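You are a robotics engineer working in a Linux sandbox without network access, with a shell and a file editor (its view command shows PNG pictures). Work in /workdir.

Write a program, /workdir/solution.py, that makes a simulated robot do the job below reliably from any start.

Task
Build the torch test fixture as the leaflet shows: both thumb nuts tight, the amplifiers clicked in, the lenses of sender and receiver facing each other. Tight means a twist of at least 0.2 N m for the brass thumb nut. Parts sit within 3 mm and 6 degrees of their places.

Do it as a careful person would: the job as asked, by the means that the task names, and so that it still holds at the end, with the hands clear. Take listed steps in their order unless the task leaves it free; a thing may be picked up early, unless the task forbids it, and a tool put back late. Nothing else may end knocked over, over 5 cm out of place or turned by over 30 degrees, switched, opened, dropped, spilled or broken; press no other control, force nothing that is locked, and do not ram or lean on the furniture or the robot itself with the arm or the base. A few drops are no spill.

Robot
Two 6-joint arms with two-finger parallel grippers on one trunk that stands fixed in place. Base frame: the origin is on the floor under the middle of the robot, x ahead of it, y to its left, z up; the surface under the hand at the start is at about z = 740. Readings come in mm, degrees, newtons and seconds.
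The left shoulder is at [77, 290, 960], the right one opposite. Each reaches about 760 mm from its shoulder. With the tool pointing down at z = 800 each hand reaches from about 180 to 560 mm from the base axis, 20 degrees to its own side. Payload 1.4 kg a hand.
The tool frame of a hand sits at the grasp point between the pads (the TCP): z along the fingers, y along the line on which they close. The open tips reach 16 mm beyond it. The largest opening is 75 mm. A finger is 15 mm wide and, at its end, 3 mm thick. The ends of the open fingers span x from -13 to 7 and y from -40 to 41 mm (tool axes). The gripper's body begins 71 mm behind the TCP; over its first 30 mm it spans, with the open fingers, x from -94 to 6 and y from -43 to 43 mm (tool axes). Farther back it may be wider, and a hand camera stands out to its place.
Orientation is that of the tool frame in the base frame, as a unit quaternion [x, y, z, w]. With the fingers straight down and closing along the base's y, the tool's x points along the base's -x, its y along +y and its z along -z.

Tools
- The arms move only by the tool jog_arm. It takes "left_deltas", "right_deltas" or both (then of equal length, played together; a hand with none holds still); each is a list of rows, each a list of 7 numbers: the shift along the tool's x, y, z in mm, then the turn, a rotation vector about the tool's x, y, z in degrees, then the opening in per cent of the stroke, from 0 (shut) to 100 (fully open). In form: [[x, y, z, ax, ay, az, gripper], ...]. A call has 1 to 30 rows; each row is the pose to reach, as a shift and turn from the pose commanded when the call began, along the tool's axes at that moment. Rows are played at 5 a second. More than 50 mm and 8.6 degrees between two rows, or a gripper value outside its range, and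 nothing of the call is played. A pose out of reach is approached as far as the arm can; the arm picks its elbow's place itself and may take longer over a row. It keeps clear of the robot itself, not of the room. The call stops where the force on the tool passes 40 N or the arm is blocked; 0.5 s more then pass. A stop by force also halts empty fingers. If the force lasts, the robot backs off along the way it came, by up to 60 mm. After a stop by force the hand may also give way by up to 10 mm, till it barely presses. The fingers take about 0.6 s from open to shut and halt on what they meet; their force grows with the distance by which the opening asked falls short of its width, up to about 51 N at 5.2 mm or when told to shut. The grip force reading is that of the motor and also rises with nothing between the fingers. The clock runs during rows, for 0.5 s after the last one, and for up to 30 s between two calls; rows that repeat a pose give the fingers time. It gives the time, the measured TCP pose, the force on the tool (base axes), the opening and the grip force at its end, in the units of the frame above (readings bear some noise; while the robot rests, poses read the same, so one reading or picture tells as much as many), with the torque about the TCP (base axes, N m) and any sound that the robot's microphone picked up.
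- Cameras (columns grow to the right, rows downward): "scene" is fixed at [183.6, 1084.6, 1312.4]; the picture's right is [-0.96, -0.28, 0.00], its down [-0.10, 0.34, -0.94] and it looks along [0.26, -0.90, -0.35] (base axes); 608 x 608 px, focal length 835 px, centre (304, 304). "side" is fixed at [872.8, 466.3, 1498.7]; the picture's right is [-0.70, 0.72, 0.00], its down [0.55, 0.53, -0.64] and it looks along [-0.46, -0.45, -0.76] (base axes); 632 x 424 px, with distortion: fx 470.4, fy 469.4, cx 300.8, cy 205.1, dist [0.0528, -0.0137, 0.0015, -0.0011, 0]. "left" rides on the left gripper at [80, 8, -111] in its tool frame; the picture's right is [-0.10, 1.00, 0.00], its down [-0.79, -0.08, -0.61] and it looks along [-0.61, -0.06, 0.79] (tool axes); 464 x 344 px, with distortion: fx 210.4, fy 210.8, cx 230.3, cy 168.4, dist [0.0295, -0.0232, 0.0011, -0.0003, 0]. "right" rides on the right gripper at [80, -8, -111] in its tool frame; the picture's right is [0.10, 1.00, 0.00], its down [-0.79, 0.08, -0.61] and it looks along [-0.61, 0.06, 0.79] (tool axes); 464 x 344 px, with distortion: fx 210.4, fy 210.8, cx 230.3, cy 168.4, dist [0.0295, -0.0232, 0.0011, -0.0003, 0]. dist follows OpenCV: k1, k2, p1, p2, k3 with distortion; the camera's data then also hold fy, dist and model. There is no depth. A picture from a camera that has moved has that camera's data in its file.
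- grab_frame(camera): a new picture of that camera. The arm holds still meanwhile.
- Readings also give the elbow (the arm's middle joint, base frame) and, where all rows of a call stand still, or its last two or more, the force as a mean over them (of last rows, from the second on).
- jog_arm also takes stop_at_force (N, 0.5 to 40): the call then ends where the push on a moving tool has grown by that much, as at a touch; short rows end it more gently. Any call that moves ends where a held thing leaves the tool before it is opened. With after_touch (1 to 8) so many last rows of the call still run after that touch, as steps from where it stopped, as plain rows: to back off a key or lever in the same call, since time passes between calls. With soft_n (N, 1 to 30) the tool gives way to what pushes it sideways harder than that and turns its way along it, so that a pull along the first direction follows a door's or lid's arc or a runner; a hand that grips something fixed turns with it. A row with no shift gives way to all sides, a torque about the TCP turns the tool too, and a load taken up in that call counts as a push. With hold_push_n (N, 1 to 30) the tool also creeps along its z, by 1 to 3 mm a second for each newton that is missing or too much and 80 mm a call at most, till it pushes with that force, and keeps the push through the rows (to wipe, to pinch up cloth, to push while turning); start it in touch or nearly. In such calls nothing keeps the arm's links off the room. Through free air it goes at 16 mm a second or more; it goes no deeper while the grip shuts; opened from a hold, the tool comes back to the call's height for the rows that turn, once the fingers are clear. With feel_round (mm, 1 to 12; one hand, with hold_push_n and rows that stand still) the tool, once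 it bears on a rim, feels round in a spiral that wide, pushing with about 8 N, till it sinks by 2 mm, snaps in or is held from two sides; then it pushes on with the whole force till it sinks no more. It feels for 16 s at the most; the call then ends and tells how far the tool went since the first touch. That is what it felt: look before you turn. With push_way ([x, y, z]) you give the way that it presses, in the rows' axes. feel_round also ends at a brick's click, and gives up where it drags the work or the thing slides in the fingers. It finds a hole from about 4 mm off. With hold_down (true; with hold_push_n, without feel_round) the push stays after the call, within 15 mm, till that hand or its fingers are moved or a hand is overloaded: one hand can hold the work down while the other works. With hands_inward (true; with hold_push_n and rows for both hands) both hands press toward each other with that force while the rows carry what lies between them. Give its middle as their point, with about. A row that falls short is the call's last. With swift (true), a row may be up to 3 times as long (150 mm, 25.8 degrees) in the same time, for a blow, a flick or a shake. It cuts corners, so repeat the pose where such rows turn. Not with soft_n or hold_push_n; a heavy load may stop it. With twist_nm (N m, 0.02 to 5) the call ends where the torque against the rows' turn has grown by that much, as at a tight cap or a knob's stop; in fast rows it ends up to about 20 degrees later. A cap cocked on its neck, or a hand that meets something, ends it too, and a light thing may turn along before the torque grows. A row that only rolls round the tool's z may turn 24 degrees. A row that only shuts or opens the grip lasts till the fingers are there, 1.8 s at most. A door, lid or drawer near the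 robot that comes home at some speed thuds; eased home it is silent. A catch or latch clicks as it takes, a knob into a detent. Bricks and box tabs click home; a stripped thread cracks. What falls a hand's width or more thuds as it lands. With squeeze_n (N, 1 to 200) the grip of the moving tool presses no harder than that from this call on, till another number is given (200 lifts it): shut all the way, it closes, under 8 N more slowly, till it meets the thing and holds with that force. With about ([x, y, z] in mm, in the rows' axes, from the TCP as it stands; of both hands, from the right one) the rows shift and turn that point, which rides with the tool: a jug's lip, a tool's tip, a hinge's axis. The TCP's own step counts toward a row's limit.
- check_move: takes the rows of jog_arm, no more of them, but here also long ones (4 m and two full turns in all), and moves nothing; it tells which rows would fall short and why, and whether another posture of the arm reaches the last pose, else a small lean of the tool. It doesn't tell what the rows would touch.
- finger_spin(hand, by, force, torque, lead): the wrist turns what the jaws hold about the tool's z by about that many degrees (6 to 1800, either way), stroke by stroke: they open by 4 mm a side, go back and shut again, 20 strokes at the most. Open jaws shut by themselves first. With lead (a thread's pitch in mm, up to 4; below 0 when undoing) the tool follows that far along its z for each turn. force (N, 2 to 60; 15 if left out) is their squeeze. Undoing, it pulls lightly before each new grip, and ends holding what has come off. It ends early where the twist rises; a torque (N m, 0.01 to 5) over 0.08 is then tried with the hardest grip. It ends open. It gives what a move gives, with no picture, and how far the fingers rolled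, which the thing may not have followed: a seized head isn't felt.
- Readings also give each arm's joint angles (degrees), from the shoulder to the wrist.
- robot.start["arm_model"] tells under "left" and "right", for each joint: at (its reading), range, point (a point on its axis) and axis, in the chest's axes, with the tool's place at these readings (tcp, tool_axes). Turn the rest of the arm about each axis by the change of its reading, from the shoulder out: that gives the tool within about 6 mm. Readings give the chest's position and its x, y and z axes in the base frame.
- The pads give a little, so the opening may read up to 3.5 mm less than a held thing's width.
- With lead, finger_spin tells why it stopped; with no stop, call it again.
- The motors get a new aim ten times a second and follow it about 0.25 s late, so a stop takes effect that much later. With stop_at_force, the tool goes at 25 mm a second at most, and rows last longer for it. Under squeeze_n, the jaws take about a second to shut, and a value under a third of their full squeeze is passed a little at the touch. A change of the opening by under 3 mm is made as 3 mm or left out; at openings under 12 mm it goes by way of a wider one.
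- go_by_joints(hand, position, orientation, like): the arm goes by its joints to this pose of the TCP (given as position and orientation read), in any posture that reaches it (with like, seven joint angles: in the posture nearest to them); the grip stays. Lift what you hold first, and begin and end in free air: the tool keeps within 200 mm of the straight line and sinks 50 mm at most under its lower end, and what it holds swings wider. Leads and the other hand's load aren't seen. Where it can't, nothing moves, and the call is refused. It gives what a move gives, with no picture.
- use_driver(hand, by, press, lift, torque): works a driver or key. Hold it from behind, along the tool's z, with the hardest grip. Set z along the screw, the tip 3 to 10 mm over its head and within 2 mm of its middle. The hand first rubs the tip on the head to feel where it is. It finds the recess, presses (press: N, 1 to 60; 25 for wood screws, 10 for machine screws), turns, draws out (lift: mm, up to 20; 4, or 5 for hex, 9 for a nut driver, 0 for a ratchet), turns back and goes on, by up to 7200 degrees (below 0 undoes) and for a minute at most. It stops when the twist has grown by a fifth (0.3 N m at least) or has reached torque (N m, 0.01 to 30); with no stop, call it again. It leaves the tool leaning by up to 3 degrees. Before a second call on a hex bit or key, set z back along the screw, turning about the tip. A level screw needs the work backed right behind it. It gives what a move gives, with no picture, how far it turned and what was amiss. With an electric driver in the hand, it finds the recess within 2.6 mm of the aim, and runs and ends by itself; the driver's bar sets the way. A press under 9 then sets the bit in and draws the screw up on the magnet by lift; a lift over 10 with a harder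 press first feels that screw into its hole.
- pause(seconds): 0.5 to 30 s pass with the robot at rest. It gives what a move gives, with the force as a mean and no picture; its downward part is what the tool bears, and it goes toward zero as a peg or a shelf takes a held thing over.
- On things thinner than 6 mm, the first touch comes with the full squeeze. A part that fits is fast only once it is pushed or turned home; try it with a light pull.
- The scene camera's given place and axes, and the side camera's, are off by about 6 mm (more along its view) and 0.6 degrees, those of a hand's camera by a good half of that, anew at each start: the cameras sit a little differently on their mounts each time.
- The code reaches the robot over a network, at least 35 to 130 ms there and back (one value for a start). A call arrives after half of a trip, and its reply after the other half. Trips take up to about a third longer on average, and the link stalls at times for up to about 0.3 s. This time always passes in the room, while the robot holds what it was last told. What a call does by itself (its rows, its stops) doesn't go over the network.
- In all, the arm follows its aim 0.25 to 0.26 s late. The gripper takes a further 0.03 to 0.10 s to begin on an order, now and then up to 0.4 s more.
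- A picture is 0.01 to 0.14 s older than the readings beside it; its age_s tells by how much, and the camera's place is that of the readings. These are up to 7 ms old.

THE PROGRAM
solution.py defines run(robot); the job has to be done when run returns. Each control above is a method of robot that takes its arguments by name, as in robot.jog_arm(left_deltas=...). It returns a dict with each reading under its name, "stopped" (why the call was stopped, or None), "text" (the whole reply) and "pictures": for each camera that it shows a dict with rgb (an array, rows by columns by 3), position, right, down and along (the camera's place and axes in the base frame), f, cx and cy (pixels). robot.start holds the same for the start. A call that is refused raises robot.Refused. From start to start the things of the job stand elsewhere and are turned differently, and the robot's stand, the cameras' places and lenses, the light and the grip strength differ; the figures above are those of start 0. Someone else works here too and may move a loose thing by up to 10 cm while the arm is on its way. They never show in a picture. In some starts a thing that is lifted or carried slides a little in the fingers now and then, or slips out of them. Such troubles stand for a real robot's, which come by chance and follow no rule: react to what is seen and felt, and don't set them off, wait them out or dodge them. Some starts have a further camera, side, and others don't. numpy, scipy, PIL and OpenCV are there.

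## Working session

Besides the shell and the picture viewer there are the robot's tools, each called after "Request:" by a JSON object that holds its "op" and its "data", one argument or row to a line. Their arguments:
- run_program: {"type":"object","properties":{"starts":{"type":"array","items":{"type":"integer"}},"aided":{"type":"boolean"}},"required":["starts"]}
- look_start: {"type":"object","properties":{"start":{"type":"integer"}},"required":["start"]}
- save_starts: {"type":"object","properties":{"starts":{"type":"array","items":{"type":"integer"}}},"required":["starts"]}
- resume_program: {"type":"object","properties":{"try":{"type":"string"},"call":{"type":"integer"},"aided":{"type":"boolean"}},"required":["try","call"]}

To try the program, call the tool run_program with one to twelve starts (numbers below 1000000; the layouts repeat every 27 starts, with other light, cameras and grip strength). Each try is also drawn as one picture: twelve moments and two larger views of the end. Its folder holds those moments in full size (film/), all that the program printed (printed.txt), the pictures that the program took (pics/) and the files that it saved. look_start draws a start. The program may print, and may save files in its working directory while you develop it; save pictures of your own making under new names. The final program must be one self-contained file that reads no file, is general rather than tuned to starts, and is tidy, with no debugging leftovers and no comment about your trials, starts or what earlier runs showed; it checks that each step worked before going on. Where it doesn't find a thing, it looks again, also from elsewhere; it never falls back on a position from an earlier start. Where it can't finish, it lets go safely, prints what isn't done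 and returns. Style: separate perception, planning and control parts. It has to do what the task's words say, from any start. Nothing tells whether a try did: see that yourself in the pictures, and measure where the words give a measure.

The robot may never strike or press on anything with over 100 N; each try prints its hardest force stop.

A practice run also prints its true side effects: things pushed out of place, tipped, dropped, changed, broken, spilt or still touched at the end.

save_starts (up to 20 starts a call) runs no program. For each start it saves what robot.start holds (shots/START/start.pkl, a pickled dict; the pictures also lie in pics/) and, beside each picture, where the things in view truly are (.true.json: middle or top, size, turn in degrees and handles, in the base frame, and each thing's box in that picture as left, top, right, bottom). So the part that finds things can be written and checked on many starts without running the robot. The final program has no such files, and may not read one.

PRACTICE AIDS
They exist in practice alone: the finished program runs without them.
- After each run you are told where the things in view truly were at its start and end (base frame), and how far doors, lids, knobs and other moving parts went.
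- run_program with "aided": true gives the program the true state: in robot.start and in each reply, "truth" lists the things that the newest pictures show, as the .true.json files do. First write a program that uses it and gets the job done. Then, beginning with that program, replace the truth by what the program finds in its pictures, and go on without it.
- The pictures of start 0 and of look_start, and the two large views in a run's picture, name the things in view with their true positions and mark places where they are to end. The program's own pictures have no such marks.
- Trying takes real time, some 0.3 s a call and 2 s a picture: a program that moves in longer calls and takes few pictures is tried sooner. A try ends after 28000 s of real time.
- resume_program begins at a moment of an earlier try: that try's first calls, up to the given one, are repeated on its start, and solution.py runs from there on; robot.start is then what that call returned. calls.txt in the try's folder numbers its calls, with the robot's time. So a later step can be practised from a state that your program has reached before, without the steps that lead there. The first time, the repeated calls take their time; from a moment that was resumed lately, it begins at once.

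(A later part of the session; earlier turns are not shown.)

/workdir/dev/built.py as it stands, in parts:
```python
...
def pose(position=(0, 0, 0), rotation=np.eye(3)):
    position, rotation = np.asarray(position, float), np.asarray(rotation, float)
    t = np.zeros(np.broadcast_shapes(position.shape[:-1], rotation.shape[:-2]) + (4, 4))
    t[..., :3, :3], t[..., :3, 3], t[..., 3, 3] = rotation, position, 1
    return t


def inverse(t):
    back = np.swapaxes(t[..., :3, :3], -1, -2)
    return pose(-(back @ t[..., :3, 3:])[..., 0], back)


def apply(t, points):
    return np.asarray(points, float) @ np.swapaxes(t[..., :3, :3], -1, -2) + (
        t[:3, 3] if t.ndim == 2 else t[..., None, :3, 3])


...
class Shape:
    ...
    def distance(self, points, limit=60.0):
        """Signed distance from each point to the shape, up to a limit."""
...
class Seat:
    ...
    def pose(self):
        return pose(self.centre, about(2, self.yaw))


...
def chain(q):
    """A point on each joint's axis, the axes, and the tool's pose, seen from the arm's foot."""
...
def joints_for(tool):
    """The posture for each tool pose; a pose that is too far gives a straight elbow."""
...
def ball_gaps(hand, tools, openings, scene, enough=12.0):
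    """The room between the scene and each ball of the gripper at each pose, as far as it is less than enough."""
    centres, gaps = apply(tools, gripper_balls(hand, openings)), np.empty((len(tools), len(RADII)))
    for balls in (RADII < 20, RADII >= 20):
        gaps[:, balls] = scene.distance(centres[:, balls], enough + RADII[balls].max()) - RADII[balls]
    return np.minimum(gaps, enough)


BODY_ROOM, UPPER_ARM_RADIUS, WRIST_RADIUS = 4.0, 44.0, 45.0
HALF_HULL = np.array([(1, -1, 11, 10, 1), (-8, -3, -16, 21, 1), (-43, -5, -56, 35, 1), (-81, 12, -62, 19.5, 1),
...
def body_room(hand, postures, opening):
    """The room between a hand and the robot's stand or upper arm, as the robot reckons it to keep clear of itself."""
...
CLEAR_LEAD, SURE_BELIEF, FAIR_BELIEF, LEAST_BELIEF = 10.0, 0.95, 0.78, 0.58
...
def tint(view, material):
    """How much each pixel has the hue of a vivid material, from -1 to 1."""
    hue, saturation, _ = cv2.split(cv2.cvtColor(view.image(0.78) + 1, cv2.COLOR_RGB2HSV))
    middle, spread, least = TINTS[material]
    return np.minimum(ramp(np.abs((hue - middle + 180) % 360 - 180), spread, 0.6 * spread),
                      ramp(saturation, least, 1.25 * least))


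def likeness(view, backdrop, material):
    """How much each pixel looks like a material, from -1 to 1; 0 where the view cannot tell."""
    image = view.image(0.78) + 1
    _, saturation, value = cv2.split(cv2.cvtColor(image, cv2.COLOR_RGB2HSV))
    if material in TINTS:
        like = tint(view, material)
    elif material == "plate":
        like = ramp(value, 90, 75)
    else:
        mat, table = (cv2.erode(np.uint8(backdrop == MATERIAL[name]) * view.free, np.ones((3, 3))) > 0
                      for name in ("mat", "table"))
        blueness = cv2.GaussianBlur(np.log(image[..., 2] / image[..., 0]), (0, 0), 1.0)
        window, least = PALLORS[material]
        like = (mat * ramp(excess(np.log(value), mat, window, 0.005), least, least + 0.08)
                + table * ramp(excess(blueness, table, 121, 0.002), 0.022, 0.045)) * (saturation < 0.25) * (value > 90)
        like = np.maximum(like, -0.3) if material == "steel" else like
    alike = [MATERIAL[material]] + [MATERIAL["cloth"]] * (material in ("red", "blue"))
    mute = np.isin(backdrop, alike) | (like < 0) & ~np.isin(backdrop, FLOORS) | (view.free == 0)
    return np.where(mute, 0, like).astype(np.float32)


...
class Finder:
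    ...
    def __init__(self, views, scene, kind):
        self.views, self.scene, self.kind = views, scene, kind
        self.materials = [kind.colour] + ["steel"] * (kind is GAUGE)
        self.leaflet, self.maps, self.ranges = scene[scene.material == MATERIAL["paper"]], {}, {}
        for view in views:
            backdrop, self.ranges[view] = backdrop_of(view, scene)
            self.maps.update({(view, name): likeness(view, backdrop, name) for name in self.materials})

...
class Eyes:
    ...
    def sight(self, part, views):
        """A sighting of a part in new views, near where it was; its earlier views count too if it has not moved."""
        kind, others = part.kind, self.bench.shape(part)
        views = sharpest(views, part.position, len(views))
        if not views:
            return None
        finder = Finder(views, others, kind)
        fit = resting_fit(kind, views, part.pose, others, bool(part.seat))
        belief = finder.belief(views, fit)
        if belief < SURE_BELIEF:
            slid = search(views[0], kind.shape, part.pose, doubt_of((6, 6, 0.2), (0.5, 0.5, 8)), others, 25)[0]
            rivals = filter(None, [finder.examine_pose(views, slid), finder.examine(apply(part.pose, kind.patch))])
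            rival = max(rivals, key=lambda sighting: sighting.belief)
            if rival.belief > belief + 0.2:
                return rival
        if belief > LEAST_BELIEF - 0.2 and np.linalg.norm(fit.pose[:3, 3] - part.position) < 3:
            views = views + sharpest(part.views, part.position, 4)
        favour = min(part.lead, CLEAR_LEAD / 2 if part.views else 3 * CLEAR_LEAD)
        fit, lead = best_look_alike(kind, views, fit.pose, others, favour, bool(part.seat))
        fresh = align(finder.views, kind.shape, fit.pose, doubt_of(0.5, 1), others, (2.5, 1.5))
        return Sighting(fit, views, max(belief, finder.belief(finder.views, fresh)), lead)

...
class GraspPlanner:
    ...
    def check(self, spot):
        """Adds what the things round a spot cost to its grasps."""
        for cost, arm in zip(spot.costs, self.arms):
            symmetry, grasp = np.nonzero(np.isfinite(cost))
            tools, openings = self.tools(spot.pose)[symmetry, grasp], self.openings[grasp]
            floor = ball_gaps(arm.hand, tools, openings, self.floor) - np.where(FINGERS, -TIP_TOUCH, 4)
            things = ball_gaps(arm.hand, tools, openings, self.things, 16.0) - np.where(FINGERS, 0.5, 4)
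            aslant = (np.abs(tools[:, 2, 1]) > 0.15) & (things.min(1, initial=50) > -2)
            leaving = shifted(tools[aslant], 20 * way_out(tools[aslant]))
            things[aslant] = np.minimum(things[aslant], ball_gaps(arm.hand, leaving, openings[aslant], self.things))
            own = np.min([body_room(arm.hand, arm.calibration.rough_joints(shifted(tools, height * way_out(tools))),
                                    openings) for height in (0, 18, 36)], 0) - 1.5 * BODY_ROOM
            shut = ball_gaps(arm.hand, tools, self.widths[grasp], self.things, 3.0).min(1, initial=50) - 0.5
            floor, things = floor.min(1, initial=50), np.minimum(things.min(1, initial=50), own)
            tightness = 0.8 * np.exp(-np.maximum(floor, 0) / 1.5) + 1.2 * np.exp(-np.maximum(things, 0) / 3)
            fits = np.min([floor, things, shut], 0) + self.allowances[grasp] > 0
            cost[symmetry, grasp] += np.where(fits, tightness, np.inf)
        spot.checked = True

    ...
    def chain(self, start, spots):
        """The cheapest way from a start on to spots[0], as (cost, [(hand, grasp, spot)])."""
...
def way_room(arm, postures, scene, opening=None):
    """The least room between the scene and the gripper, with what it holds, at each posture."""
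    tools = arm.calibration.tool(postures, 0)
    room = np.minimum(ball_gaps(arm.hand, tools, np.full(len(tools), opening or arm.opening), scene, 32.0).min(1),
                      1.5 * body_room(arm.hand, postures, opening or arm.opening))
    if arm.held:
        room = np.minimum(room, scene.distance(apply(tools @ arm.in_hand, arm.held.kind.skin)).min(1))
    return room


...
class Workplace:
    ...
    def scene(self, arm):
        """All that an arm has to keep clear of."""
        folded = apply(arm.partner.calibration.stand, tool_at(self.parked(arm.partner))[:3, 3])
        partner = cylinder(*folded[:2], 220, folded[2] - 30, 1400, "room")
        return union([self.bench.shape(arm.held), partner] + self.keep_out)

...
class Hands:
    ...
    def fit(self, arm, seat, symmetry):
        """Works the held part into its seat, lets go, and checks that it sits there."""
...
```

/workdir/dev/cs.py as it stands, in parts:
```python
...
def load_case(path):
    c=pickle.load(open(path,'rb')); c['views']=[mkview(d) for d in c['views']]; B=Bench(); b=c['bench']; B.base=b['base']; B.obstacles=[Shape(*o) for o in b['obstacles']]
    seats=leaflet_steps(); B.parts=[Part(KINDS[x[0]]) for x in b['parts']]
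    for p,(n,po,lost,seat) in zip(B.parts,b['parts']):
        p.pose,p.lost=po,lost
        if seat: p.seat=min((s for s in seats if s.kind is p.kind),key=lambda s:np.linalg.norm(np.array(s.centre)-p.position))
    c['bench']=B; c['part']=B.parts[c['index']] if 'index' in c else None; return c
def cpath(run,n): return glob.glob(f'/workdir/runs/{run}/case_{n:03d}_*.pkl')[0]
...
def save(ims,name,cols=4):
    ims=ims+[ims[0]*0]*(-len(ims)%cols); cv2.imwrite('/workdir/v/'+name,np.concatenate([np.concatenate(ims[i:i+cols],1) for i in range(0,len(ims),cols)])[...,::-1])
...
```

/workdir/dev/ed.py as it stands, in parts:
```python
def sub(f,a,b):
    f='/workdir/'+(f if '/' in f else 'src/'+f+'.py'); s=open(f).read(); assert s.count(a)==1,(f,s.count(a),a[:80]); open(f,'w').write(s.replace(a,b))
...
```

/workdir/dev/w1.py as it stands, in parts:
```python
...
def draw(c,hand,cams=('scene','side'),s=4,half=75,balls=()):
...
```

View /workdir/v/t8.png

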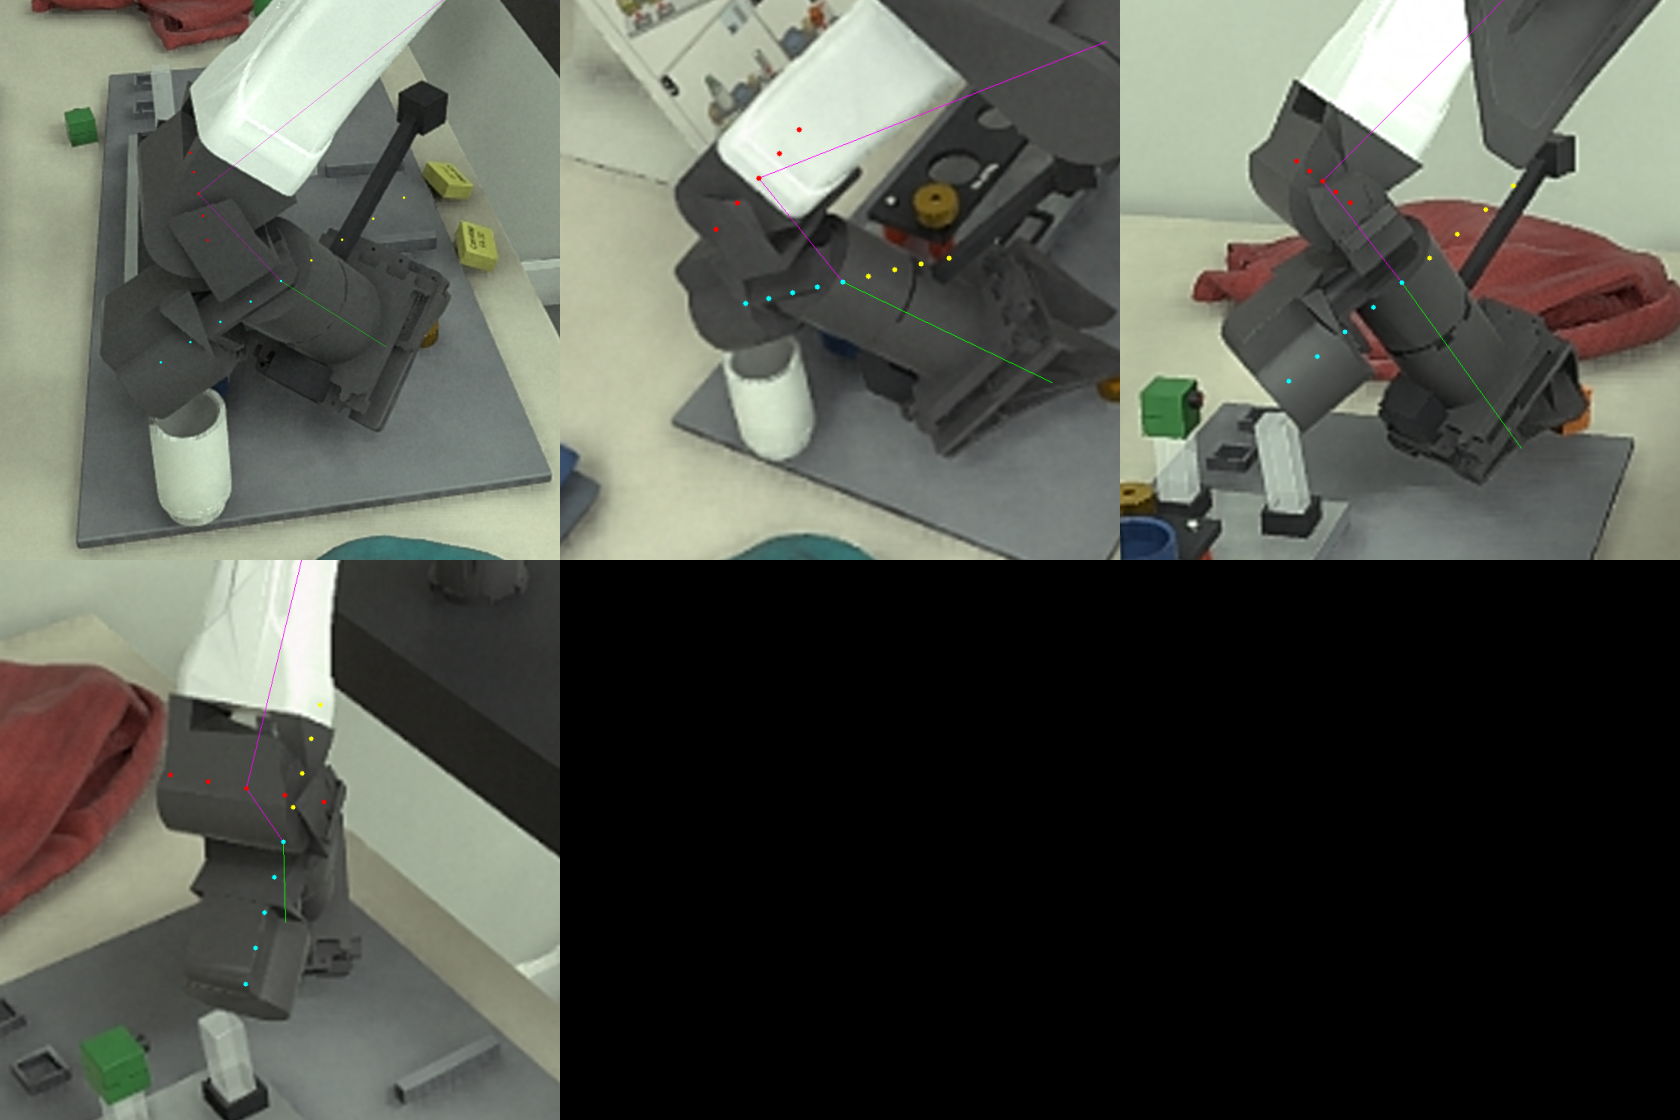

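```bash
cd /workdir/dev; export OMP_NUM_THREADS=1; cp -r ../src ../bak/src_1750; cat ed.py; cat ../src/b_things.py | head -150; cat det.py | head -40
```

```text
def sub(f,a,b):
    f='/workdir/'+(f if '/' in f else 'src/'+f+'.py'); s=open(f).read(); assert s.count(a)==1,(f,s.count(a),a[:80]); open(f,'w').write(s.replace(a,b))
def between(f,a,z,b):
    """replace from the start of a up to (not including) z"""
    f='/workdir/'+(f if '/' in f else 'src/'+f+'.py'); s=open(f).read(); assert s.count(a)==1,(f,s.count(a),a[:80]); i=s.index(a); j=len(s) if z is None else s.index(z,i+1); open(f,'w').write(s[:i]+b+s[j:])
# ----------------------------------------------------------------------------
# The things of the job, in the fixture's frame: origin under the middle of the base, x away from the robot
# ----------------------------------------------------------------------------
COLOURS = dict(room=(0, 0, 0), table=(190, 190, 165), mat=(105, 105, 110), cradle=(105, 105, 110),
               base=(155, 160, 160), black=(45, 45, 45), plate=(60, 60, 60), hole=(20, 20, 20), steel=(170, 170, 170),
               red=(180, 55, 45), brass=(150, 115, 30), orange=(215, 115, 45), green=(60, 135, 70),
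               yellow=(200, 200, 85), blue=(45, 70, 125), white=(215, 215, 210), glass=(165, 170, 180),
               bore=(100, 100, 100), paper=(215, 215, 205), cloth=(0, 0, 0))
MATERIAL = {name: i for i, name in enumerate(COLOURS)}
VIVID = ("red", "brass", "orange", "green", "yellow", "blue")


def expected_step(inner, outer):
    """The colour step at an edge between two materials: weights for a signed step, or one for a step of any sign."""
    step = np.subtract(COLOURS[inner], COLOURS[outer], dtype=float)
    if inner == outer or {inner, outer} & {"cloth"}:
        return np.zeros(4)
    if inner == "bore":
        return np.array([-0.58, -0.58, -0.58, 0])
    if inner in VIVID or outer in VIVID:
        return np.r_[unit(step - step.mean()) * 1.2, 0]
    if inner == "glass":
        return np.r_[[-1.2, -0.6, 1.8] if outer == "table" else [0.5, 0.5, 0.5], 0]
    if {inner, outer} & {"steel", "white"}:
        return np.array([0, 0, 0, 0.58])
    return np.r_[unit(step) * 0.58 * (np.linalg.norm(step) > 20 and outer != "room"), 0]


CONTRAST = np.array([[expected_step(inner, outer) for outer in COLOURS] for inner in COLOURS])
TABLE_TOP, MAT_TOP, BASE_TOP = 740.0, 748.0, 762.0
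SOCKETS = ((-32.8, -100.3), (33.3, -100.3))
SLOTS = ((-41.8, 15.0), (-41.8, 85.0))
SHORT_STUDS, LONG_STUDS = ((-1.0, -35.0), (33.0, 115.0)), ((-1.0, 115.0), (33.0, -35.0))
SOCKET_TOP, SLOT_TOP, SHORT_STUD_TOP, LONG_STUD_TOP = 776.1, 768.0, 793.0, 805.0
TABLE = box(150, 105, 800, 1590, 700, TABLE_TOP, "table")
WALL = box(0, -740, 1600, 100, 700, 1600, "room")
CLOTHS = union([box(x, y, length, width, TABLE_TOP, top, "cloth") for x, y, length, width, top in (
    (230, 465, 300, 240, 752), (240, 480, 260, 220, 786), (-75, 465, 220, 250, 750), (-85, 485, 170, 230, 810),
    (-15, -475, 110, 250, 746), (-15, -505, 350, 210, 760), (-15, -520, 350, 190, 815))])
ROBOT_STAND = union([box(60, 0, 200, 860, 795, 855, "room"), cylinder(0, 0, 32, 855, 1600, "room")]  # in the base frame
                    + [cylinder(60, y, width, 855, top, "room") for y in (-300, 300)
                       for width, top in ((130, 880), (84, 1005))])
LEAFLET_WIDTH, LEAFLET_HEIGHT, LEAFLET_LEAN = 420.0, 300.0, 31.0
MAT = box(-60, 0, 279.8, 579.8, TABLE_TOP, MAT_TOP, "mat")
CRADLES = union([box(39, y, 25, 25, MAT_TOP, 755, "cradle") for y in (-253, -199)]
                + [box(-150, y, 74, 10, MAT_TOP, 760, "cradle") for y in (-55, 55)])
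BASE = union(
    [box(0, 0, 111.9, 269.9, MAT_TOP, BASE_TOP - 0.1, "cradle"), box(0, 0, 112, 270, BASE_TOP - 0.1, BASE_TOP, "base")]
    + [frame(x, y, 19, 19, 4, BASE_TOP, SOCKET_TOP, "black") for x, y in SOCKETS]
    + [frame(x, y, 15, 41, 3, BASE_TOP, SLOT_TOP, "black") for x, y in SLOTS])
STUDS = union([cylinder(x, y, 6, BASE_TOP, SHORT_STUD_TOP, "steel") for x, y in SHORT_STUDS]
              + [cylinder(x, y, 6, BASE_TOP, LONG_STUD_TOP, "steel") for x, y in LONG_STUDS])
PLATE_ON_CRADLES = pose((-150, 0, 764))

PAD_CENTRE = np.array([-1.0, 0.0, 7.0])
PAD_DEPTHS, LAST_RESORT = {2.0: 0.0, 7.0: 0.04, 10.0: 0.12, 12.5: 0.3}, 1.0


def pinches(axes, width, centres, penalty=0.0, angles=range(0, 360, 5), depths=PAD_DEPTHS):
    """Rows of (tool pose, width, penalty) for closing along an axis of a part, with the fingers from all sides."""
    rows = []
    for axis, (centre, off_centre), angle, depth in itertools.product(axes, centres.items(), angles, depths):
        down = -EZ if abs(axis[2]) < 0.5 else EX
        rotation = np.c_[np.cross(axis, down), axis, down] @ about(1, angle)
        rows.append((pose(centre - rotation @ (-1, 0, depth), rotation), width, penalty + off_centre + depths[depth]))
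    return rows


def heights(*levels):
    """Points on a part's axis to pinch at, the first being the best."""
    return {(0, 0, z): 0.06 * i for i, z in enumerate(levels)}


def flips(level):
    """The poses that put a part end for end: about its middle, and about that of its thickest stretch."""
    return pose([(0, 0, 0), (0, 0, 2 * level)], about(1, 180))


def turns(count, end_for_end=False):
    """The poses that leave a part looking the same."""
    spun = pose(rotation=about(2, np.arange(count) * 360 / count))
    return np.concatenate([spun, spun @ pose(rotation=about(1, 180))]) if end_for_end else spun


class Kind:
    """A sort of part, about its middle and with z up as built in.

    Symmetries are the turns that change nothing, look-alikes those that change little, downs the ways it can rest."""

    def __init__(self, name, colour, weight, shape, symmetries, look_alikes, downs, grasps):
        self.name, self.colour, self.weight, self.shape = name, colour, weight, shape
        self.symmetries, self.is_round = symmetries, len(symmetries) >= 24
        self.look_alikes = look_alikes[np.trace(look_alikes, axis1=1, axis2=2) < 3.9]
        self.rests = [swing(np.array(down, float), -EZ) for down in downs]
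        self.grasps, self.widths, self.penalties = map(np.array, zip(*grasps))
        self.bottom, self.skin = shape.lowest(), shape.skin()
        self.radius = np.linalg.norm(self.skin, axis=1).max()
        self.patch = shape.centre[shape.material == MATERIAL[colour]][0]

    def offset(self, a, b):
        """The shift from one pose to another, and the turn in degrees that symmetry leaves between them."""
        if self.is_round:
            angle = angle_between(a[:3, 2], (b @ self.symmetries)[:, :3, 2])
        else:
            angle = np.linalg.norm(twist_between(a, b @ self.symmetries)[:, 3:], axis=1)
        return b[:3, 3] - a[:3, 3], angle.min()


def sensor(name, colour):
    lens, on_lens = solid(True, (15.3, 0, 6.3), (4.3, 4.3, 3), "black", about(1, 90)), (0.93, 0, -0.36)
    shape = box(0, 0, 24.6, 24.6, -13, 13, colour) + lens + box(0, 0, 19, 19, -13.02, -12, "bore")
    return Kind(name, colour, 0.15, shape, turns(1), pose(rotation=Rotation.create_group("O").as_matrix()),
                (-EZ, EZ, -EX, EY, -EY, on_lens), pinches((EY, -EY), 24.6, heights(2))
                + pinches((EZ, -EZ), 26, heights(0), 0.2) + pinches((EX, -EX), 30.6, {(3, 0, 6): 0}, 0.4))


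def end_to_end(length):
    """Pinches along a round or square part's axis, which serve to fetch it out of a tight corner."""
    return pinches((EZ, -EZ), length, heights(0), LAST_RESORT, range(0, 90, 5))


BUFFER = Kind("buffer", "red", 0.05, cylinder(0, 0, 16, -10, 10, "red") + cylinder(0, 0, 7, -10.02, 10.02, "hole"),
              turns(24, True), turns(1), (-EZ, EX), pinches([EY], 16, heights(2, 5, -1)) + end_to_end(20))
PLATE = Kind("nest plate", "plate", 1.3, union(
    [box(0, 0, 56, 176, -4, 4, "plate")]
    + [cylinder(0, y, diameter, 3, 4.02, "hole") for y, diameter in ((28, 34.6), (-28, 28.6))]
    + [cylinder(x, y, 7.1, 3, 4.02, "hole") for x in (-17, 17) for y in (-75, 75)]), turns(1), turns(2), [-EZ],
    pinches((EX, -EX), 56, {(0, y, 0): abs(y) / 100 for y in (0, 15, -15, 30, -30)}, 0, range(-45, 46, 5),
            {4.0: 0, 8.0: 0.05})
    + pinches((EY, -EY), 24.4, {(0, -1.5, 0): 0}, LAST_RESORT, range(-40, 41, 5), {9.0: 0}))
NUT = Kind("brass thumb nut", "brass", 0.55, cylinder(0, 0, 26, -3, 9, "brass") + cylinder(0, 0, 16, -9, -3, "brass")
           + cylinder(0, 0, 6, -9.02, 9.02, "hole"), turns(24), flips(3), (-EZ, EZ, EX),
           pinches([EY], 26, heights(3.5, 0.5)) + end_to_end(18))
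AMPLIFIER = Kind("fibre amplifier", "yellow", 0.2, box(0, 0, 14, 40, -13.5, 13.5, "yellow"), turns(2), turns(1, True),
                 (-EZ, EZ, EX), pinches([EY], 40, heights(4, 0)) + pinches([EX], 14, heights(5), 0.1)
                 + pinches((EZ, -EZ), 27, heights(0), LAST_RESORT))
NEST = Kind("head nest", "blue", 0.3, cylinder(0, 0, 50, -3, 14, "blue") + cylinder(0, 0, 27.5, -14, -3, "blue"),
            turns(24), flips(5.5), (-EZ, EZ, EX), pinches([EY], 50, heights(6)))
HOLDER = Kind("barrel holder", "white", 0.5, cylinder(0, 0, 42, -24, 36, "white")
              + cylinder(0, 0, 33.4, -36, -24, "white") + cylinder(0, 0, 34, -19, 36.02, "bore"),
              turns(24), flips(6), (-EZ, EZ, EX), pinches([EY], 42, heights(8, 22, -6))
              + pinches([EY], 42, heights(-16, 30), LAST_RESORT) + pinches([EY], 33.4, heights(-32), LAST_RESORT))
GAUGE = Kind("setting gauge", "green", 1.8, cylinder(0, 0, 32.8, -46, 24, "steel")
             + cylinder(0, 0, 22.4, 24, 46, "green"), turns(24), turns(1), (-EZ, EX),
             pinches([EY], 22.4, heights(38.5), 0.1, range(-65, 66, 5), {7.0: 0, 10.0: 0.1})
             + pinches([EY], 32.8, heights(-5, 12)))
POST = Kind("acrylic post", "glass", 0.25, box(0, 0, 17.8, 17.8, -33, 33, "glass"), turns(4, True), turns(1), (-EZ, EX),
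            pinches([EY], 17.8, heights(10, 22, 0)) + end_to_end(66))
SENDER, RECEIVER = SENSORS = sensor("beam sender", "orange"), sensor("beam receiver", "green")
STOCK = {PLATE: 1, NEST: 1, SENDER: 1, RECEIVER: 1, AMPLIFIER: 2, NUT: 2, BUFFER: 4, GAUGE: 1, HOLDER: 1, POST: 2}
from sv import *
import time,types,sys
nm=lambda k:k.name.split()[-1][:4]
def work(l):
    t0=time.time(); c=survey(l); B=Bench(); B.obstacles=c['bench'].obstacles
    Eyes.take_stock(types.SimpleNamespace(bench=B),c['views'])
    o=f'{l:2d}'; used=set()
    for t in c['truth']:
        p0=np.array(t['centre'])-c['F']; m=[p for p in B.parts if p.kind.name==t['name'] and not p.lost and p not in used and np.linalg.norm(p.position-p0)<12]
        if not m: o+=f" MISS {t['name'].split()[-1]}{p0.round()}T{t['tilt']}"; continue
        p=m[0]; used.add(p); tilt=angle_between(p.pose[:3,2],EZ); dt=abs(tilt-t['tilt']); dt=min(dt,abs(180-tilt-t['tilt'])) if p.kind in(BUFFER,POST) else dt
        if p.belief<SURE_BELIEF or dt>12: o+=f" {nm(p.kind)}(b{p.belief:.2f} l{p.lead:.0f}{f' T{tilt:.0f}/%d'%t['tilt'] if dt>12 else ''})"
    for p in B.parts:
        if not p.lost and p not in used: o+=f' FALSE {nm(p.kind)}{p.position.round()}b{p.belief:.2f}'
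    pickle.dump([(p.kind.name,p.pose,p.lost,p.belief) for p in B.parts],open(f'/workdir/dev/det_{l}.pkl','wb'))
    return o+f' t={time.time()-t0:.0f}'
if __name__=='__main__':
    import multiprocessing as mp
    print('\n'.join(mp.Pool(2).map(work,[int(a) for a in sys.argv[1:]] or range(27),1)))
```

```bash
cd /workdir/dev; export OMP_NUM_THREADS=1; cat > w2.py <<'E'
from w1 import *
balls=[(-60,0,2,39),(-56,0,-22,36),(0,0,-74,46)]
ims=[]
for run,n,h in (('032_start198',45,'left'),('032_start200',140,'right')):
    ims+=draw(load_case(cpath(run,n)),h,balls=balls)
save(ims,'t8.png',2)
E
python w2.py
```

```text
left [  3.6  56.4  83.8  71.4  25.6 -39.8]
right [ 37.5  52.4  90.2  71.5  15.  -16.9]
```

View /workdir/v/t8.png

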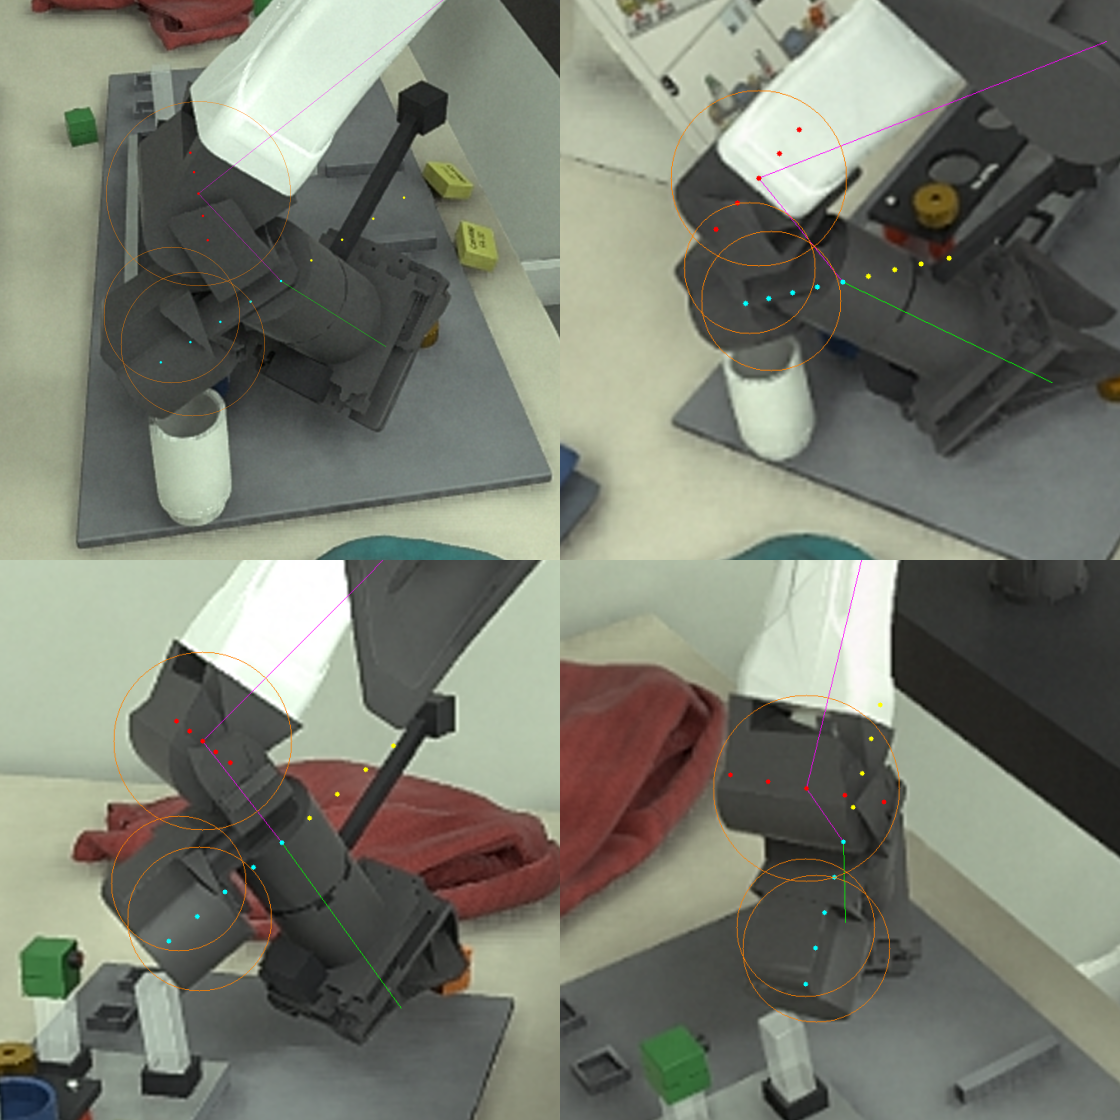

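```bash
cd /workdir/dev; export OMP_NUM_THREADS=1; cat > e40.py <<'E'
from ed import *
sub('c_arm','''BODY_ROOM, UPPER_ARM_RADIUS''','''WRIST_MOTORS = np.array([(-62, 0, 2, 41), (-60, 0, -22, 38), (0, 0, -74, 48)], float)  # about the wrist, before its sway


def motor_room(stand, tools, scene):
    """The room between the scene and the wrist's motors at each tool pose, as far as it is less than 32 mm."""
    points, axes, _ = chain(joints_for(inverse(stand) @ tools))
    wrists = stand @ pose(points[:, 4], np.stack([axes[:, 4], axes[:, 3], np.cross(axes[:, 4], axes[:, 3])], -1))
    return (scene.distance(apply(wrists, WRIST_MOTORS[:, :3]), 80.0) - WRIST_MOTORS[:, 3]).min(1)


BODY_ROOM, UPPER_ARM_RADIUS''')
sub('g_plan','''            shut = ball_gaps(''','''            own = np.minimum(own, motor_room(arm.calibration.stand, tools, self.things) - 3)
            shut = ball_gaps(''')
sub('g_plan','''    room = np.minimum(ball_gaps(arm.hand, tools, np.full(len(tools), opening or arm.opening), scene, 32.0).min(1),
                      1.5 * body_room(arm.hand, postures, opening or arm.opening))
''','''    room = np.min([ball_gaps(arm.hand, tools, np.full(len(tools), opening or arm.opening), scene, 32.0).min(1),
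                   motor_room(arm.calibration.stand, tools, scene),
                   1.5 * body_room(arm.hand, postures, opening or arm.opening)], 0)
''')
sub('g_plan','between the scene and the gripper, with what it holds','between the scene and the hand, with what it holds')
# cloth rims
sub('e_find','''def likeness(view, backdrop, material):''','''def sprawl(view, mask, distances):
    """The pixels in and round those patches of a mask that are far too large for a small part, as a cloth's are."""
    _, patches = cv2.connectedComponents(cv2.morphologyEx(np.uint8(mask), cv2.MORPH_CLOSE, np.ones((3, 3))))
    areas = np.bincount(patches.ravel(), (mask * np.minimum(distances, 1500) ** 2 / np.prod(view.focal)).ravel())
    return cv2.dilate(np.uint8(areas[patches] > 6000), np.ones((5, 5))) > 0


def likeness(view, backdrop, distances, material):''')
sub('e_find','''        like = tint(view, material)
    elif''','''        like = tint(view, material)
        if material == "red":
            like[sprawl(view, like > 0, distances)] = 0
    elif''')
sub('e_find','''likeness(view, backdrop, name) for name in self.materials})''','''likeness(view, backdrop, self.ranges[view], name)
                              for name in self.materials})''')
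sub('f_eyes','''        if belief < SURE_BELIEF:
            slid''','''        if belief < SURE_BELIEF or fit.share < 0.4 and not part.seat:
            slid''')
E
python e40.py; grep -n "likeness(" *.py ../src/*.py | grep -v built.py | head; sed -n 1,241p ../src/a_geometry.py | grep -n "def distance" -A22; sed -n 150,181p ../src/b_things.py; cat log1.py
```

```text
e2.py:2:between('e_find','def likeness(','    elif material == "plate":','''def tint(view, material):
e2.py:10:def likeness(view, backdrop, material):
e40.py:23:sub('e_find','''def likeness(view, backdrop, material):''','''def sprawl(view, mask, distances):
e40.py:30:def likeness(view, backdrop, distances, material):''')
e40.py:36:sub('e_find','''likeness(view, backdrop, name) for name in self.materials})''','''likeness(view, backdrop, self.ranges[view], name)
../src/e_find.py:48:def likeness(view, backdrop, distances, material):
../src/e_find.py:199:            self.maps.update({(view, name): likeness(view, backdrop, self.ranges[view], name)
135:    def distance(self, points, limit=60.0):
136-        """Signed distance from each point to the shape, up to a limit."""
137-        flat = np.ascontiguousarray(points.reshape(-1, 3).T, np.float32)
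138-        best = np.full(flat.shape[1], limit, np.float32)
139-        reach = np.einsum("nij,nj->ni", np.abs(self.axes), self.half) + limit
140-        low, high = np.float32(self.centre - reach), np.float32(self.centre + reach)
141-        for i in np.flatnonzero(np.all((low < flat.max(1, initial=-1e9)) & (high > flat.min(1, initial=1e9)), 1)):
142-            near = np.flatnonzero(np.all((flat > low[i, :, None]) & (flat < high[i, :, None]), 0))
143-            out = np.abs(self.axes[i].T @ (flat[:, near] - self.centre[i, :, None]))
144-            if self.round[i]:
145-                out[0], out[1] = np.sqrt(out[0] ** 2 + out[1] ** 2), -1e3
146-            out -= self.half[i, :, None]
147-            gap = np.sqrt(np.sum(np.maximum(out, 0) ** 2, 0)) + np.minimum(out.max(0), 0)
148-            best[near] = np.minimum(best[near], gap)
149-        return best.reshape(points.shape[:-1])
150-
151-    def lowest(self):
152-        upward = np.abs(self.axes[:, 2]) * self.half
153-        drop = np.where(self.round, np.hypot(upward[:, 0], upward[:, 1]) + upward[:, 2], upward.sum(1))
154-        return np.min(self.centre[:, 2] - drop)
155-
156-    def skin(self, rings=3):
157-        """Points on rings round each solid."""
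STOCK = {PLATE: 1, NEST: 1, SENDER: 1, RECEIVER: 1, AMPLIFIER: 2, NUT: 2, BUFFER: 4, GAUGE: 1, HOLDER: 1, POST: 2}


@dataclass(eq=False)
class Seat:
    """A place of the leaflet: travel is the way from first touch to home, host the seat of the part it rests in.

    The hand should lean no more than steepest there, and a part that goes farther aside than stray has missed."""
    kind: Kind
    centre: tuple
    travel: float
    host: object = None
    yaw: float = 0.0
    steepest: float = 60.0
    stray: float = 7.0

    @property
    def pose(self):
        return pose(self.centre, about(2, self.yaw))


def leaflet_steps():
    buffers = [Seat(BUFFER, (x, y, 772), top - BASE_TOP) for top, studs in
               ((SHORT_STUD_TOP, SHORT_STUDS), (LONG_STUD_TOP, LONG_STUDS)) for x, y in studs]
    plate = Seat(PLATE, (16, 40, 786), 23)
    holder = Seat(HOLDER, (16, 68, 814), 12, plate)
    posts = [Seat(POST, (x, y, 795), 14) for x, y in SOCKETS]
    return (buffers + [plate] + [Seat(NUT, (x, y, 799), 15) for x, y in LONG_STUDS]
            + [Seat(AMPLIFIER, (x, y, 775.5), 6, steepest=38) for x, y in SLOTS]
            + [Seat(NEST, (16, 12, 792.5), 11.5, plate), holder, Seat(GAUGE, (16, 68, 841), 55, holder, stray=16)]
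            + posts[::-1]
            + [Seat(RECEIVER, (*SOCKETS[1], 828), 13, posts[1], 180), Seat(SENDER, (*SOCKETS[0], 828), 13, posts[0])])
import pickle,time,traceback
np.set_printoptions(precision=1,suppress=True,linewidth=250)
LOG=open('log.txt','w',buffering=1)
MAXTROUBLE,MAXT,SEATS,SKIP_AFTER,CASES=8,3000,None,None,True
class G: w0=time.time(); inrobot=0; inpic=0; npic=0; troubles=0; t=0; calls=0; truth=[]; F=None; job=None; pics=0; keep=[]
def fmt(a):
    if isinstance(a,(float,np.floating)): return f'{a:.2f}'.rstrip('0').rstrip('.')
    if isinstance(a,np.ndarray): return '['+' '.join(f'{x:.1f}' if abs(x)<99 else f'{x:.0f}' for x in a.ravel())+']'
    if isinstance(a,(list,tuple)): return '('+' '.join(map(fmt,a))+')'
    return str(a)
def log(*a): print(*map(fmt,a),file=LOG)
def clocks(): return f'| wall {time.time()-G.w0:.0f} cpu {time.process_time():.0f} rob {G.inrobot:.0f} pic {G.inpic:.0f}/{G.npic}'
def nm(k): return k.name.split()[-1][:4]
def tr(kind,place):
    T=[t for t in G.truth if t['name']==kind.name]
    if not T or G.F is None or place is None: return ''
    c=apply(place,(3*('beam' in kind.name),0,0)); t=min(T,key=lambda t:np.linalg.norm(np.array(t['centre'])-G.F-c))
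    return 'TRUE'+fmt(np.array(t['centre'])-G.F-c)+f" t{t['tilt']}/{angle_between(place[:3,2],EZ):.0f} y{t['yaw']:.0f}"
class Spy:
    def __init__(s,r):
        s.r=r; s.start=r.start; s.Refused=r.Refused; G.truth=r.start.get('truth') or []
        pl=[t for t in G.truth if t['name']=='nest plate']
        if pl and G.F is None: G.F=np.array([pl[0]['centre'][0]+150,pl[0]['centre'][1],0])
    def __getattr__(s,n):
        def f(**k):
            G.calls+=1; w=time.time(); r=getattr(s.r,n)(**k); w=time.time()-w; G.inrobot+=w*(n!='grab_frame'); G.inpic+=w*(n=='grab_frame'); G.npic+=n=='grab_frame'; G.t=r.get('time_s',G.t); G.last=r
            if r.get('truth'): G.truth=r['truth']+[t for t in G.truth if t['name'] not in {u['name'] for u in r['truth']}]
            if r.get('heard'): log('   heard',r['heard'],G.t)
            if 'out of reach' in r.get('text',''): log('   SHORT',[l for l in r['text'].split('\n') if 'out of reach' in l][0][:200],G.t)
            if r.get('stopped'): log('   STOP',r['stopped'][:150],G.t,'call',G.calls)
            return r
        return f
def wrap(cls,name,after=None,before=None):
    holder=cls if isinstance(cls,dict) else cls.__dict__; raw=holder[name]; static=isinstance(raw,staticmethod); f=raw.__func__ if static else raw
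    def g(*a,**k):
        pre=before(*a,**k) if before else None
        r=f(*a,**k)
        if after:
            try: after(r,pre,*a,**k)
            except Exception: log('LOGERR',name,traceback.format_exc()[-300:])
        return r
    if isinstance(cls,dict): cls[name]=g
    else: setattr(cls,name,staticmethod(g) if static else g)
def vdump(v): return dict(png=cv2.imencode('.png',v.raw)[1],free=cv2.imencode('.png',v.free)[1],**{k:getattr(v,k) for k in('focal','middle','lens','pose','given','doubt','camera','located','balance','height','width','posture')})
def bdump(B): return dict(base=B.base,obstacles=[[getattr(o,f) for f in Shape.FIELDS] for o in B.obstacles],parts=[(p.kind.name,p.pose,p.lost,bool(p.seat)) for p in B.parts])
def case(tag,views,**extra):
    G.pics+=1
    if CASES or tag=='survey': pickle.dump(dict(views=[vdump(v) for v in views],bench=bdump(G.job.bench),truth=G.truth,F=G.F,t=G.t,arms=[dict(q=a.q,cal=dict(a.calibration.__dict__,records=[]),opening=a.opening) for a in G.job.arms],**extra),open(f'case_{G.pics:03d}_{tag}.pkl','wb'))
    return G.pics
def stock(r,pre,W):
    for a in W.arms: log(a.hand,'mount',(a.calibration.camera_in_tool-a.calibration.first_mount)[:3,3],'off',a.calibration.values[:6])
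    for p in W.bench.parts: log(' ',nm(p.kind),'LOST' if p.lost else (p.position,p.belief,min(p.lead,99),tr(p.kind,p.pose)))
    log('SET UP',G.t,list(W.eyes.fixed),clocks())
wrap(Workplace,'set_up',stock)
wrap(Eyes,'calibrate',lambda r,pre,E,arm,V:log('calibrate',arm.hand,r,''.join(str(int(v.located)) for v in V),G.t))
wrap(globals(),'find_leaflet',lambda r,pre,V:log('leaflet',r.centre[0],'case',case('survey',V)))
wrap(Workplace,'find',lambda r,pre,W,p,*a:log(' FIND',nm(p.kind),r,p.position if r else '',G.t),lambda W,p,*a:log(' find..',nm(p.kind)))
def sighted(r,pre,E,p,V):
    n=case('sight_'+nm(p.kind),V,index=E.bench.parts.index(p),result=r and r.fit.pose)
    if r is None: return log('  sight none')
    s,a=p.kind.offset(p.pose,r.fit.pose); log(f'  sight#{n}',nm(p.kind),''.join(v.camera[0].upper() if v.located else v.camera[0] for v in V),'b',r.belief,'sh',r.fit.share,'lead',round(min(r.lead,99)),'moved',s,round(a),tr(p.kind,r.fit.pose))
wrap(Eyes,'sight',sighted)
def held(r,pre,E,arm,V):
    n=case('held_'+nm(arm.held.kind),V,index=E.bench.parts.index(arm.held),in_hand=arm.in_hand,mount=arm.calibration.camera_in_tool,result=r)
    log(f'  held#{n}',int(V[0].located),'unseen' if r is None else twist_between(arm.in_hand,r),tr(arm.held.kind,arm.tool@(arm.in_hand if r is None else r)))
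wrap(Eyes,'sight_held',held)
wrap(Bench,'move_base',lambda r,pre,B,b:log('  BASE',twist_between(pose(),b)))
wrap(Job,'work_on',None,lambda J,s:log('==',nm(s.kind),np.array(s.centre[:2]),'t',round(G.t),'call',G.calls,clocks()))
wrap(Job,'move_aside',None,lambda J,p:log(' ASIDE',nm(p.kind),p.position))
wrap(Job,'inspect',None,lambda J:log('== inspect t',round(G.t)))
wrap(Job,'recover',None,lambda J:log(' recover',G.t))
wrap(Hands,'hover_over',lambda r,pre,H,p,s:log(' pick',r.arm.hand,p.position,'cost',r.cost,'tilt',round(tilt_of(r.tool)),'w',r.width,'skew'*bool(r.skew),r.skew or ''))
wrap(Hands,'close_in',lambda r,pre,arm,tool:log('  at grasp',arm.error(tool,PAD_CENTRE)[:3]@tool[:3,:3],arm.error(tool)[3:],'n',G.calls-pre),lambda *a:G.calls)
wrap(Hands,'pick',lambda r,pre,*a:log('  holding',r.opening,G.last.get(r.hand+'_finger_force')))
wrap(Hands,'carry',lambda r,pre,H,arm,home,h:log(' carried',r,'to',home[:3,3],'tilt',round(tilt_of(arm.tool)),'over',arm.held.position[2]-home[2,3]-h))
def trimmed(r,pre,arm,target,point=np.zeros(3),**k): G.trim=(arm.error(target,point),G.calls-pre)
wrap(Arm,'trim',trimmed,lambda *a,**k:G.calls)
wrap(Hands,'peck',lambda r,pre,H,arm,seat,entry,mouth:log('  peck',int(r),'trim',G.trim[0][[0,1,5]],G.trim[1],'down',G.down,'end',arm.error(entry,mouth),'sag',arm.sag[3:],'c',G.calls))
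wrap(Arm,'work_down',None,lambda arm,way,f,pt,*a:setattr(G,'down',apply(arm.tool,pt)[2]))
wrap(Hands,'sink',lambda r,pre,arm,seat,entry,mouth:log('  sink',int(r),arm.error(entry,mouth),'of',seat.travel,'n',G.calls-pre),lambda *a:G.calls)
wrap(Hands,'check_seat',lambda r,pre,H,p,s,V:log(' SEATED',nm(p.kind),*p.kind.offset(H.bench.goal(s),p.pose),tr(p.kind,s.pose)))
wrap(globals(),'plan_stroke',lambda r,pre,*a:log(' strokes',r and (r[0].hand,r[2],'tilt',round(tilt_of(r[1])))))
def let_go(arm,opening): G.end=(arm.moment.copy(),arm.opening,arm.tool,(arm.aim-arm.q) if arm.aim is not None else None)
wrap(Arm,'let_go',None,let_go)
wrap(Hands,'stroke',lambda r,pre,H,arm,nut,sweep,last:log('  stroke',round(r[0]),int(r[1]),'e0',getattr(G,'e0',None),'mz',round(G.end[0][2],2),'op',G.end[1],'z',nut.position[2],round(G.t)))
wrap(Hands,'swing_back',lambda r,pre,arm,tool,c,a:setattr(G,'e0',(arm.error(tool,PAD_CENTRE)[:3]@tool[:3,:3],G.calls-pre)),lambda *a:G.calls)
_glide=Arm.glide
def glide(arm,corners,*a,**k):
    q0=arm.q
    try: _glide(arm,corners,*a,**k)
    except Stopped as e:
        log('   glide',str(e)[:30],arm.hand,'from',q0,'to',np.array(corners[-1]),'at',arm.q,traceback.extract_stack()[-2].name,traceback.extract_stack()[-3].name); raise
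Arm.glide=glide
_play=Arm.play; G.moves=[]
def play(arm,aims,grips=None,**k):
    rec=dict(call=G.calls,t=G.t,hand=arm.hand,by=[f.name for f in traceback.extract_stack()[:-1] if f.name not in('g','wd','glide')][-5:],q0=arm.q,aim0=arm.aim,aims=np.float32(aims),sag=arm.sag.copy(),load=arm.load,goal=arm.mishaps[-1] if arm.mishaps else None,tool0=arm.tool,held=arm.held and arm.held.kind.name)
    G.moves.append(rec)
    try: _play(arm,aims,grips,**k)
    finally: rec.update(q1=arm.q,tool1=arm.tool,F=G.last.get(arm.hand+'_contact_force'))
Arm.play=play
_ci=Hands.close_in
def ci(arm,tool):
    try: _ci(arm,tool)
    except Trouble:
        log('  close_in failed',arm.hand,arm.error(tool,PAD_CENTRE)[:3]@tool[:3,:3],'q',arm.q,'want',arm.posture_for(tool)-arm.q,'call',G.calls); raise
Hands.close_in=staticmethod(ci)
_wd=Arm.work_down
def wd(arm,way,force,point,*a,**k):
    _wd(arm,way,force,point,*a,**k)
    if force>8.5:
        t=None
        if G.truth:
            G.spy.grab_frame(camera=arm.hand); t=tr(arm.held.kind,arm.held.pose)
        log('   press',force,'z',apply(arm.tool,point)[2],'F',np.array(G.last[arm.hand+'_contact_force']) if arm.hand+'_contact_force' in G.last else '',t)
Arm.work_down=wd
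_choose=Job.work_on
def work_on(J,seat):
    G.tries=getattr(G,'tries',{}); G.tries[seat]=G.tries.get(seat,0)+1
    if SKIP_AFTER and G.tries[seat]>SKIP_AFTER:
        log('SKIPPING',nm(seat.kind)); gone=[seat]
        for s in J.seats:
            if s.host in gone: gone.append(s)
        for arm in J.arms:
            if arm.held: J.hands.put_aside(arm)
        J.seats[:]=[s for s in J.seats if s not in gone]; return
    _choose(J,seat)
Job.work_on=work_on
_run=run; _init=Job.__init__
def init(s,r):
    _init(s,r); G.job=s; G.spy=r
    if SEATS is not None: s.seats=[s.seats[i] for i in SEATS]
Job.__init__=init
_print=print
def print(*a,**k):
    _print(*a,**k)
    if k: return
    log('!!',*a,round(G.t))
    import sys; e=sys.exc_info()[1]
    if e is not None and not isinstance(e,Trouble): log('BUG',traceback.format_exc()[-900:]); _print('BUG')
    G.troubles+=str(a[0]).startswith('Trying')
    if G.troubles>=MAXTROUBLE or G.t>MAXT: raise KeyError('dev cap')
def run(robot):
    t=time.process_time()
    try: _run(Spy(robot))
    except Exception as e: log(traceback.format_exc()[-900:] if 'dev cap' not in str(e) else 'CAP'); _print('CRASH' if 'dev cap' not in str(e) else 'CAP')
    pickle.dump(G.moves,open('moves.pkl','wb')); log('END',G.t,'calls',G.calls,clocks())
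```

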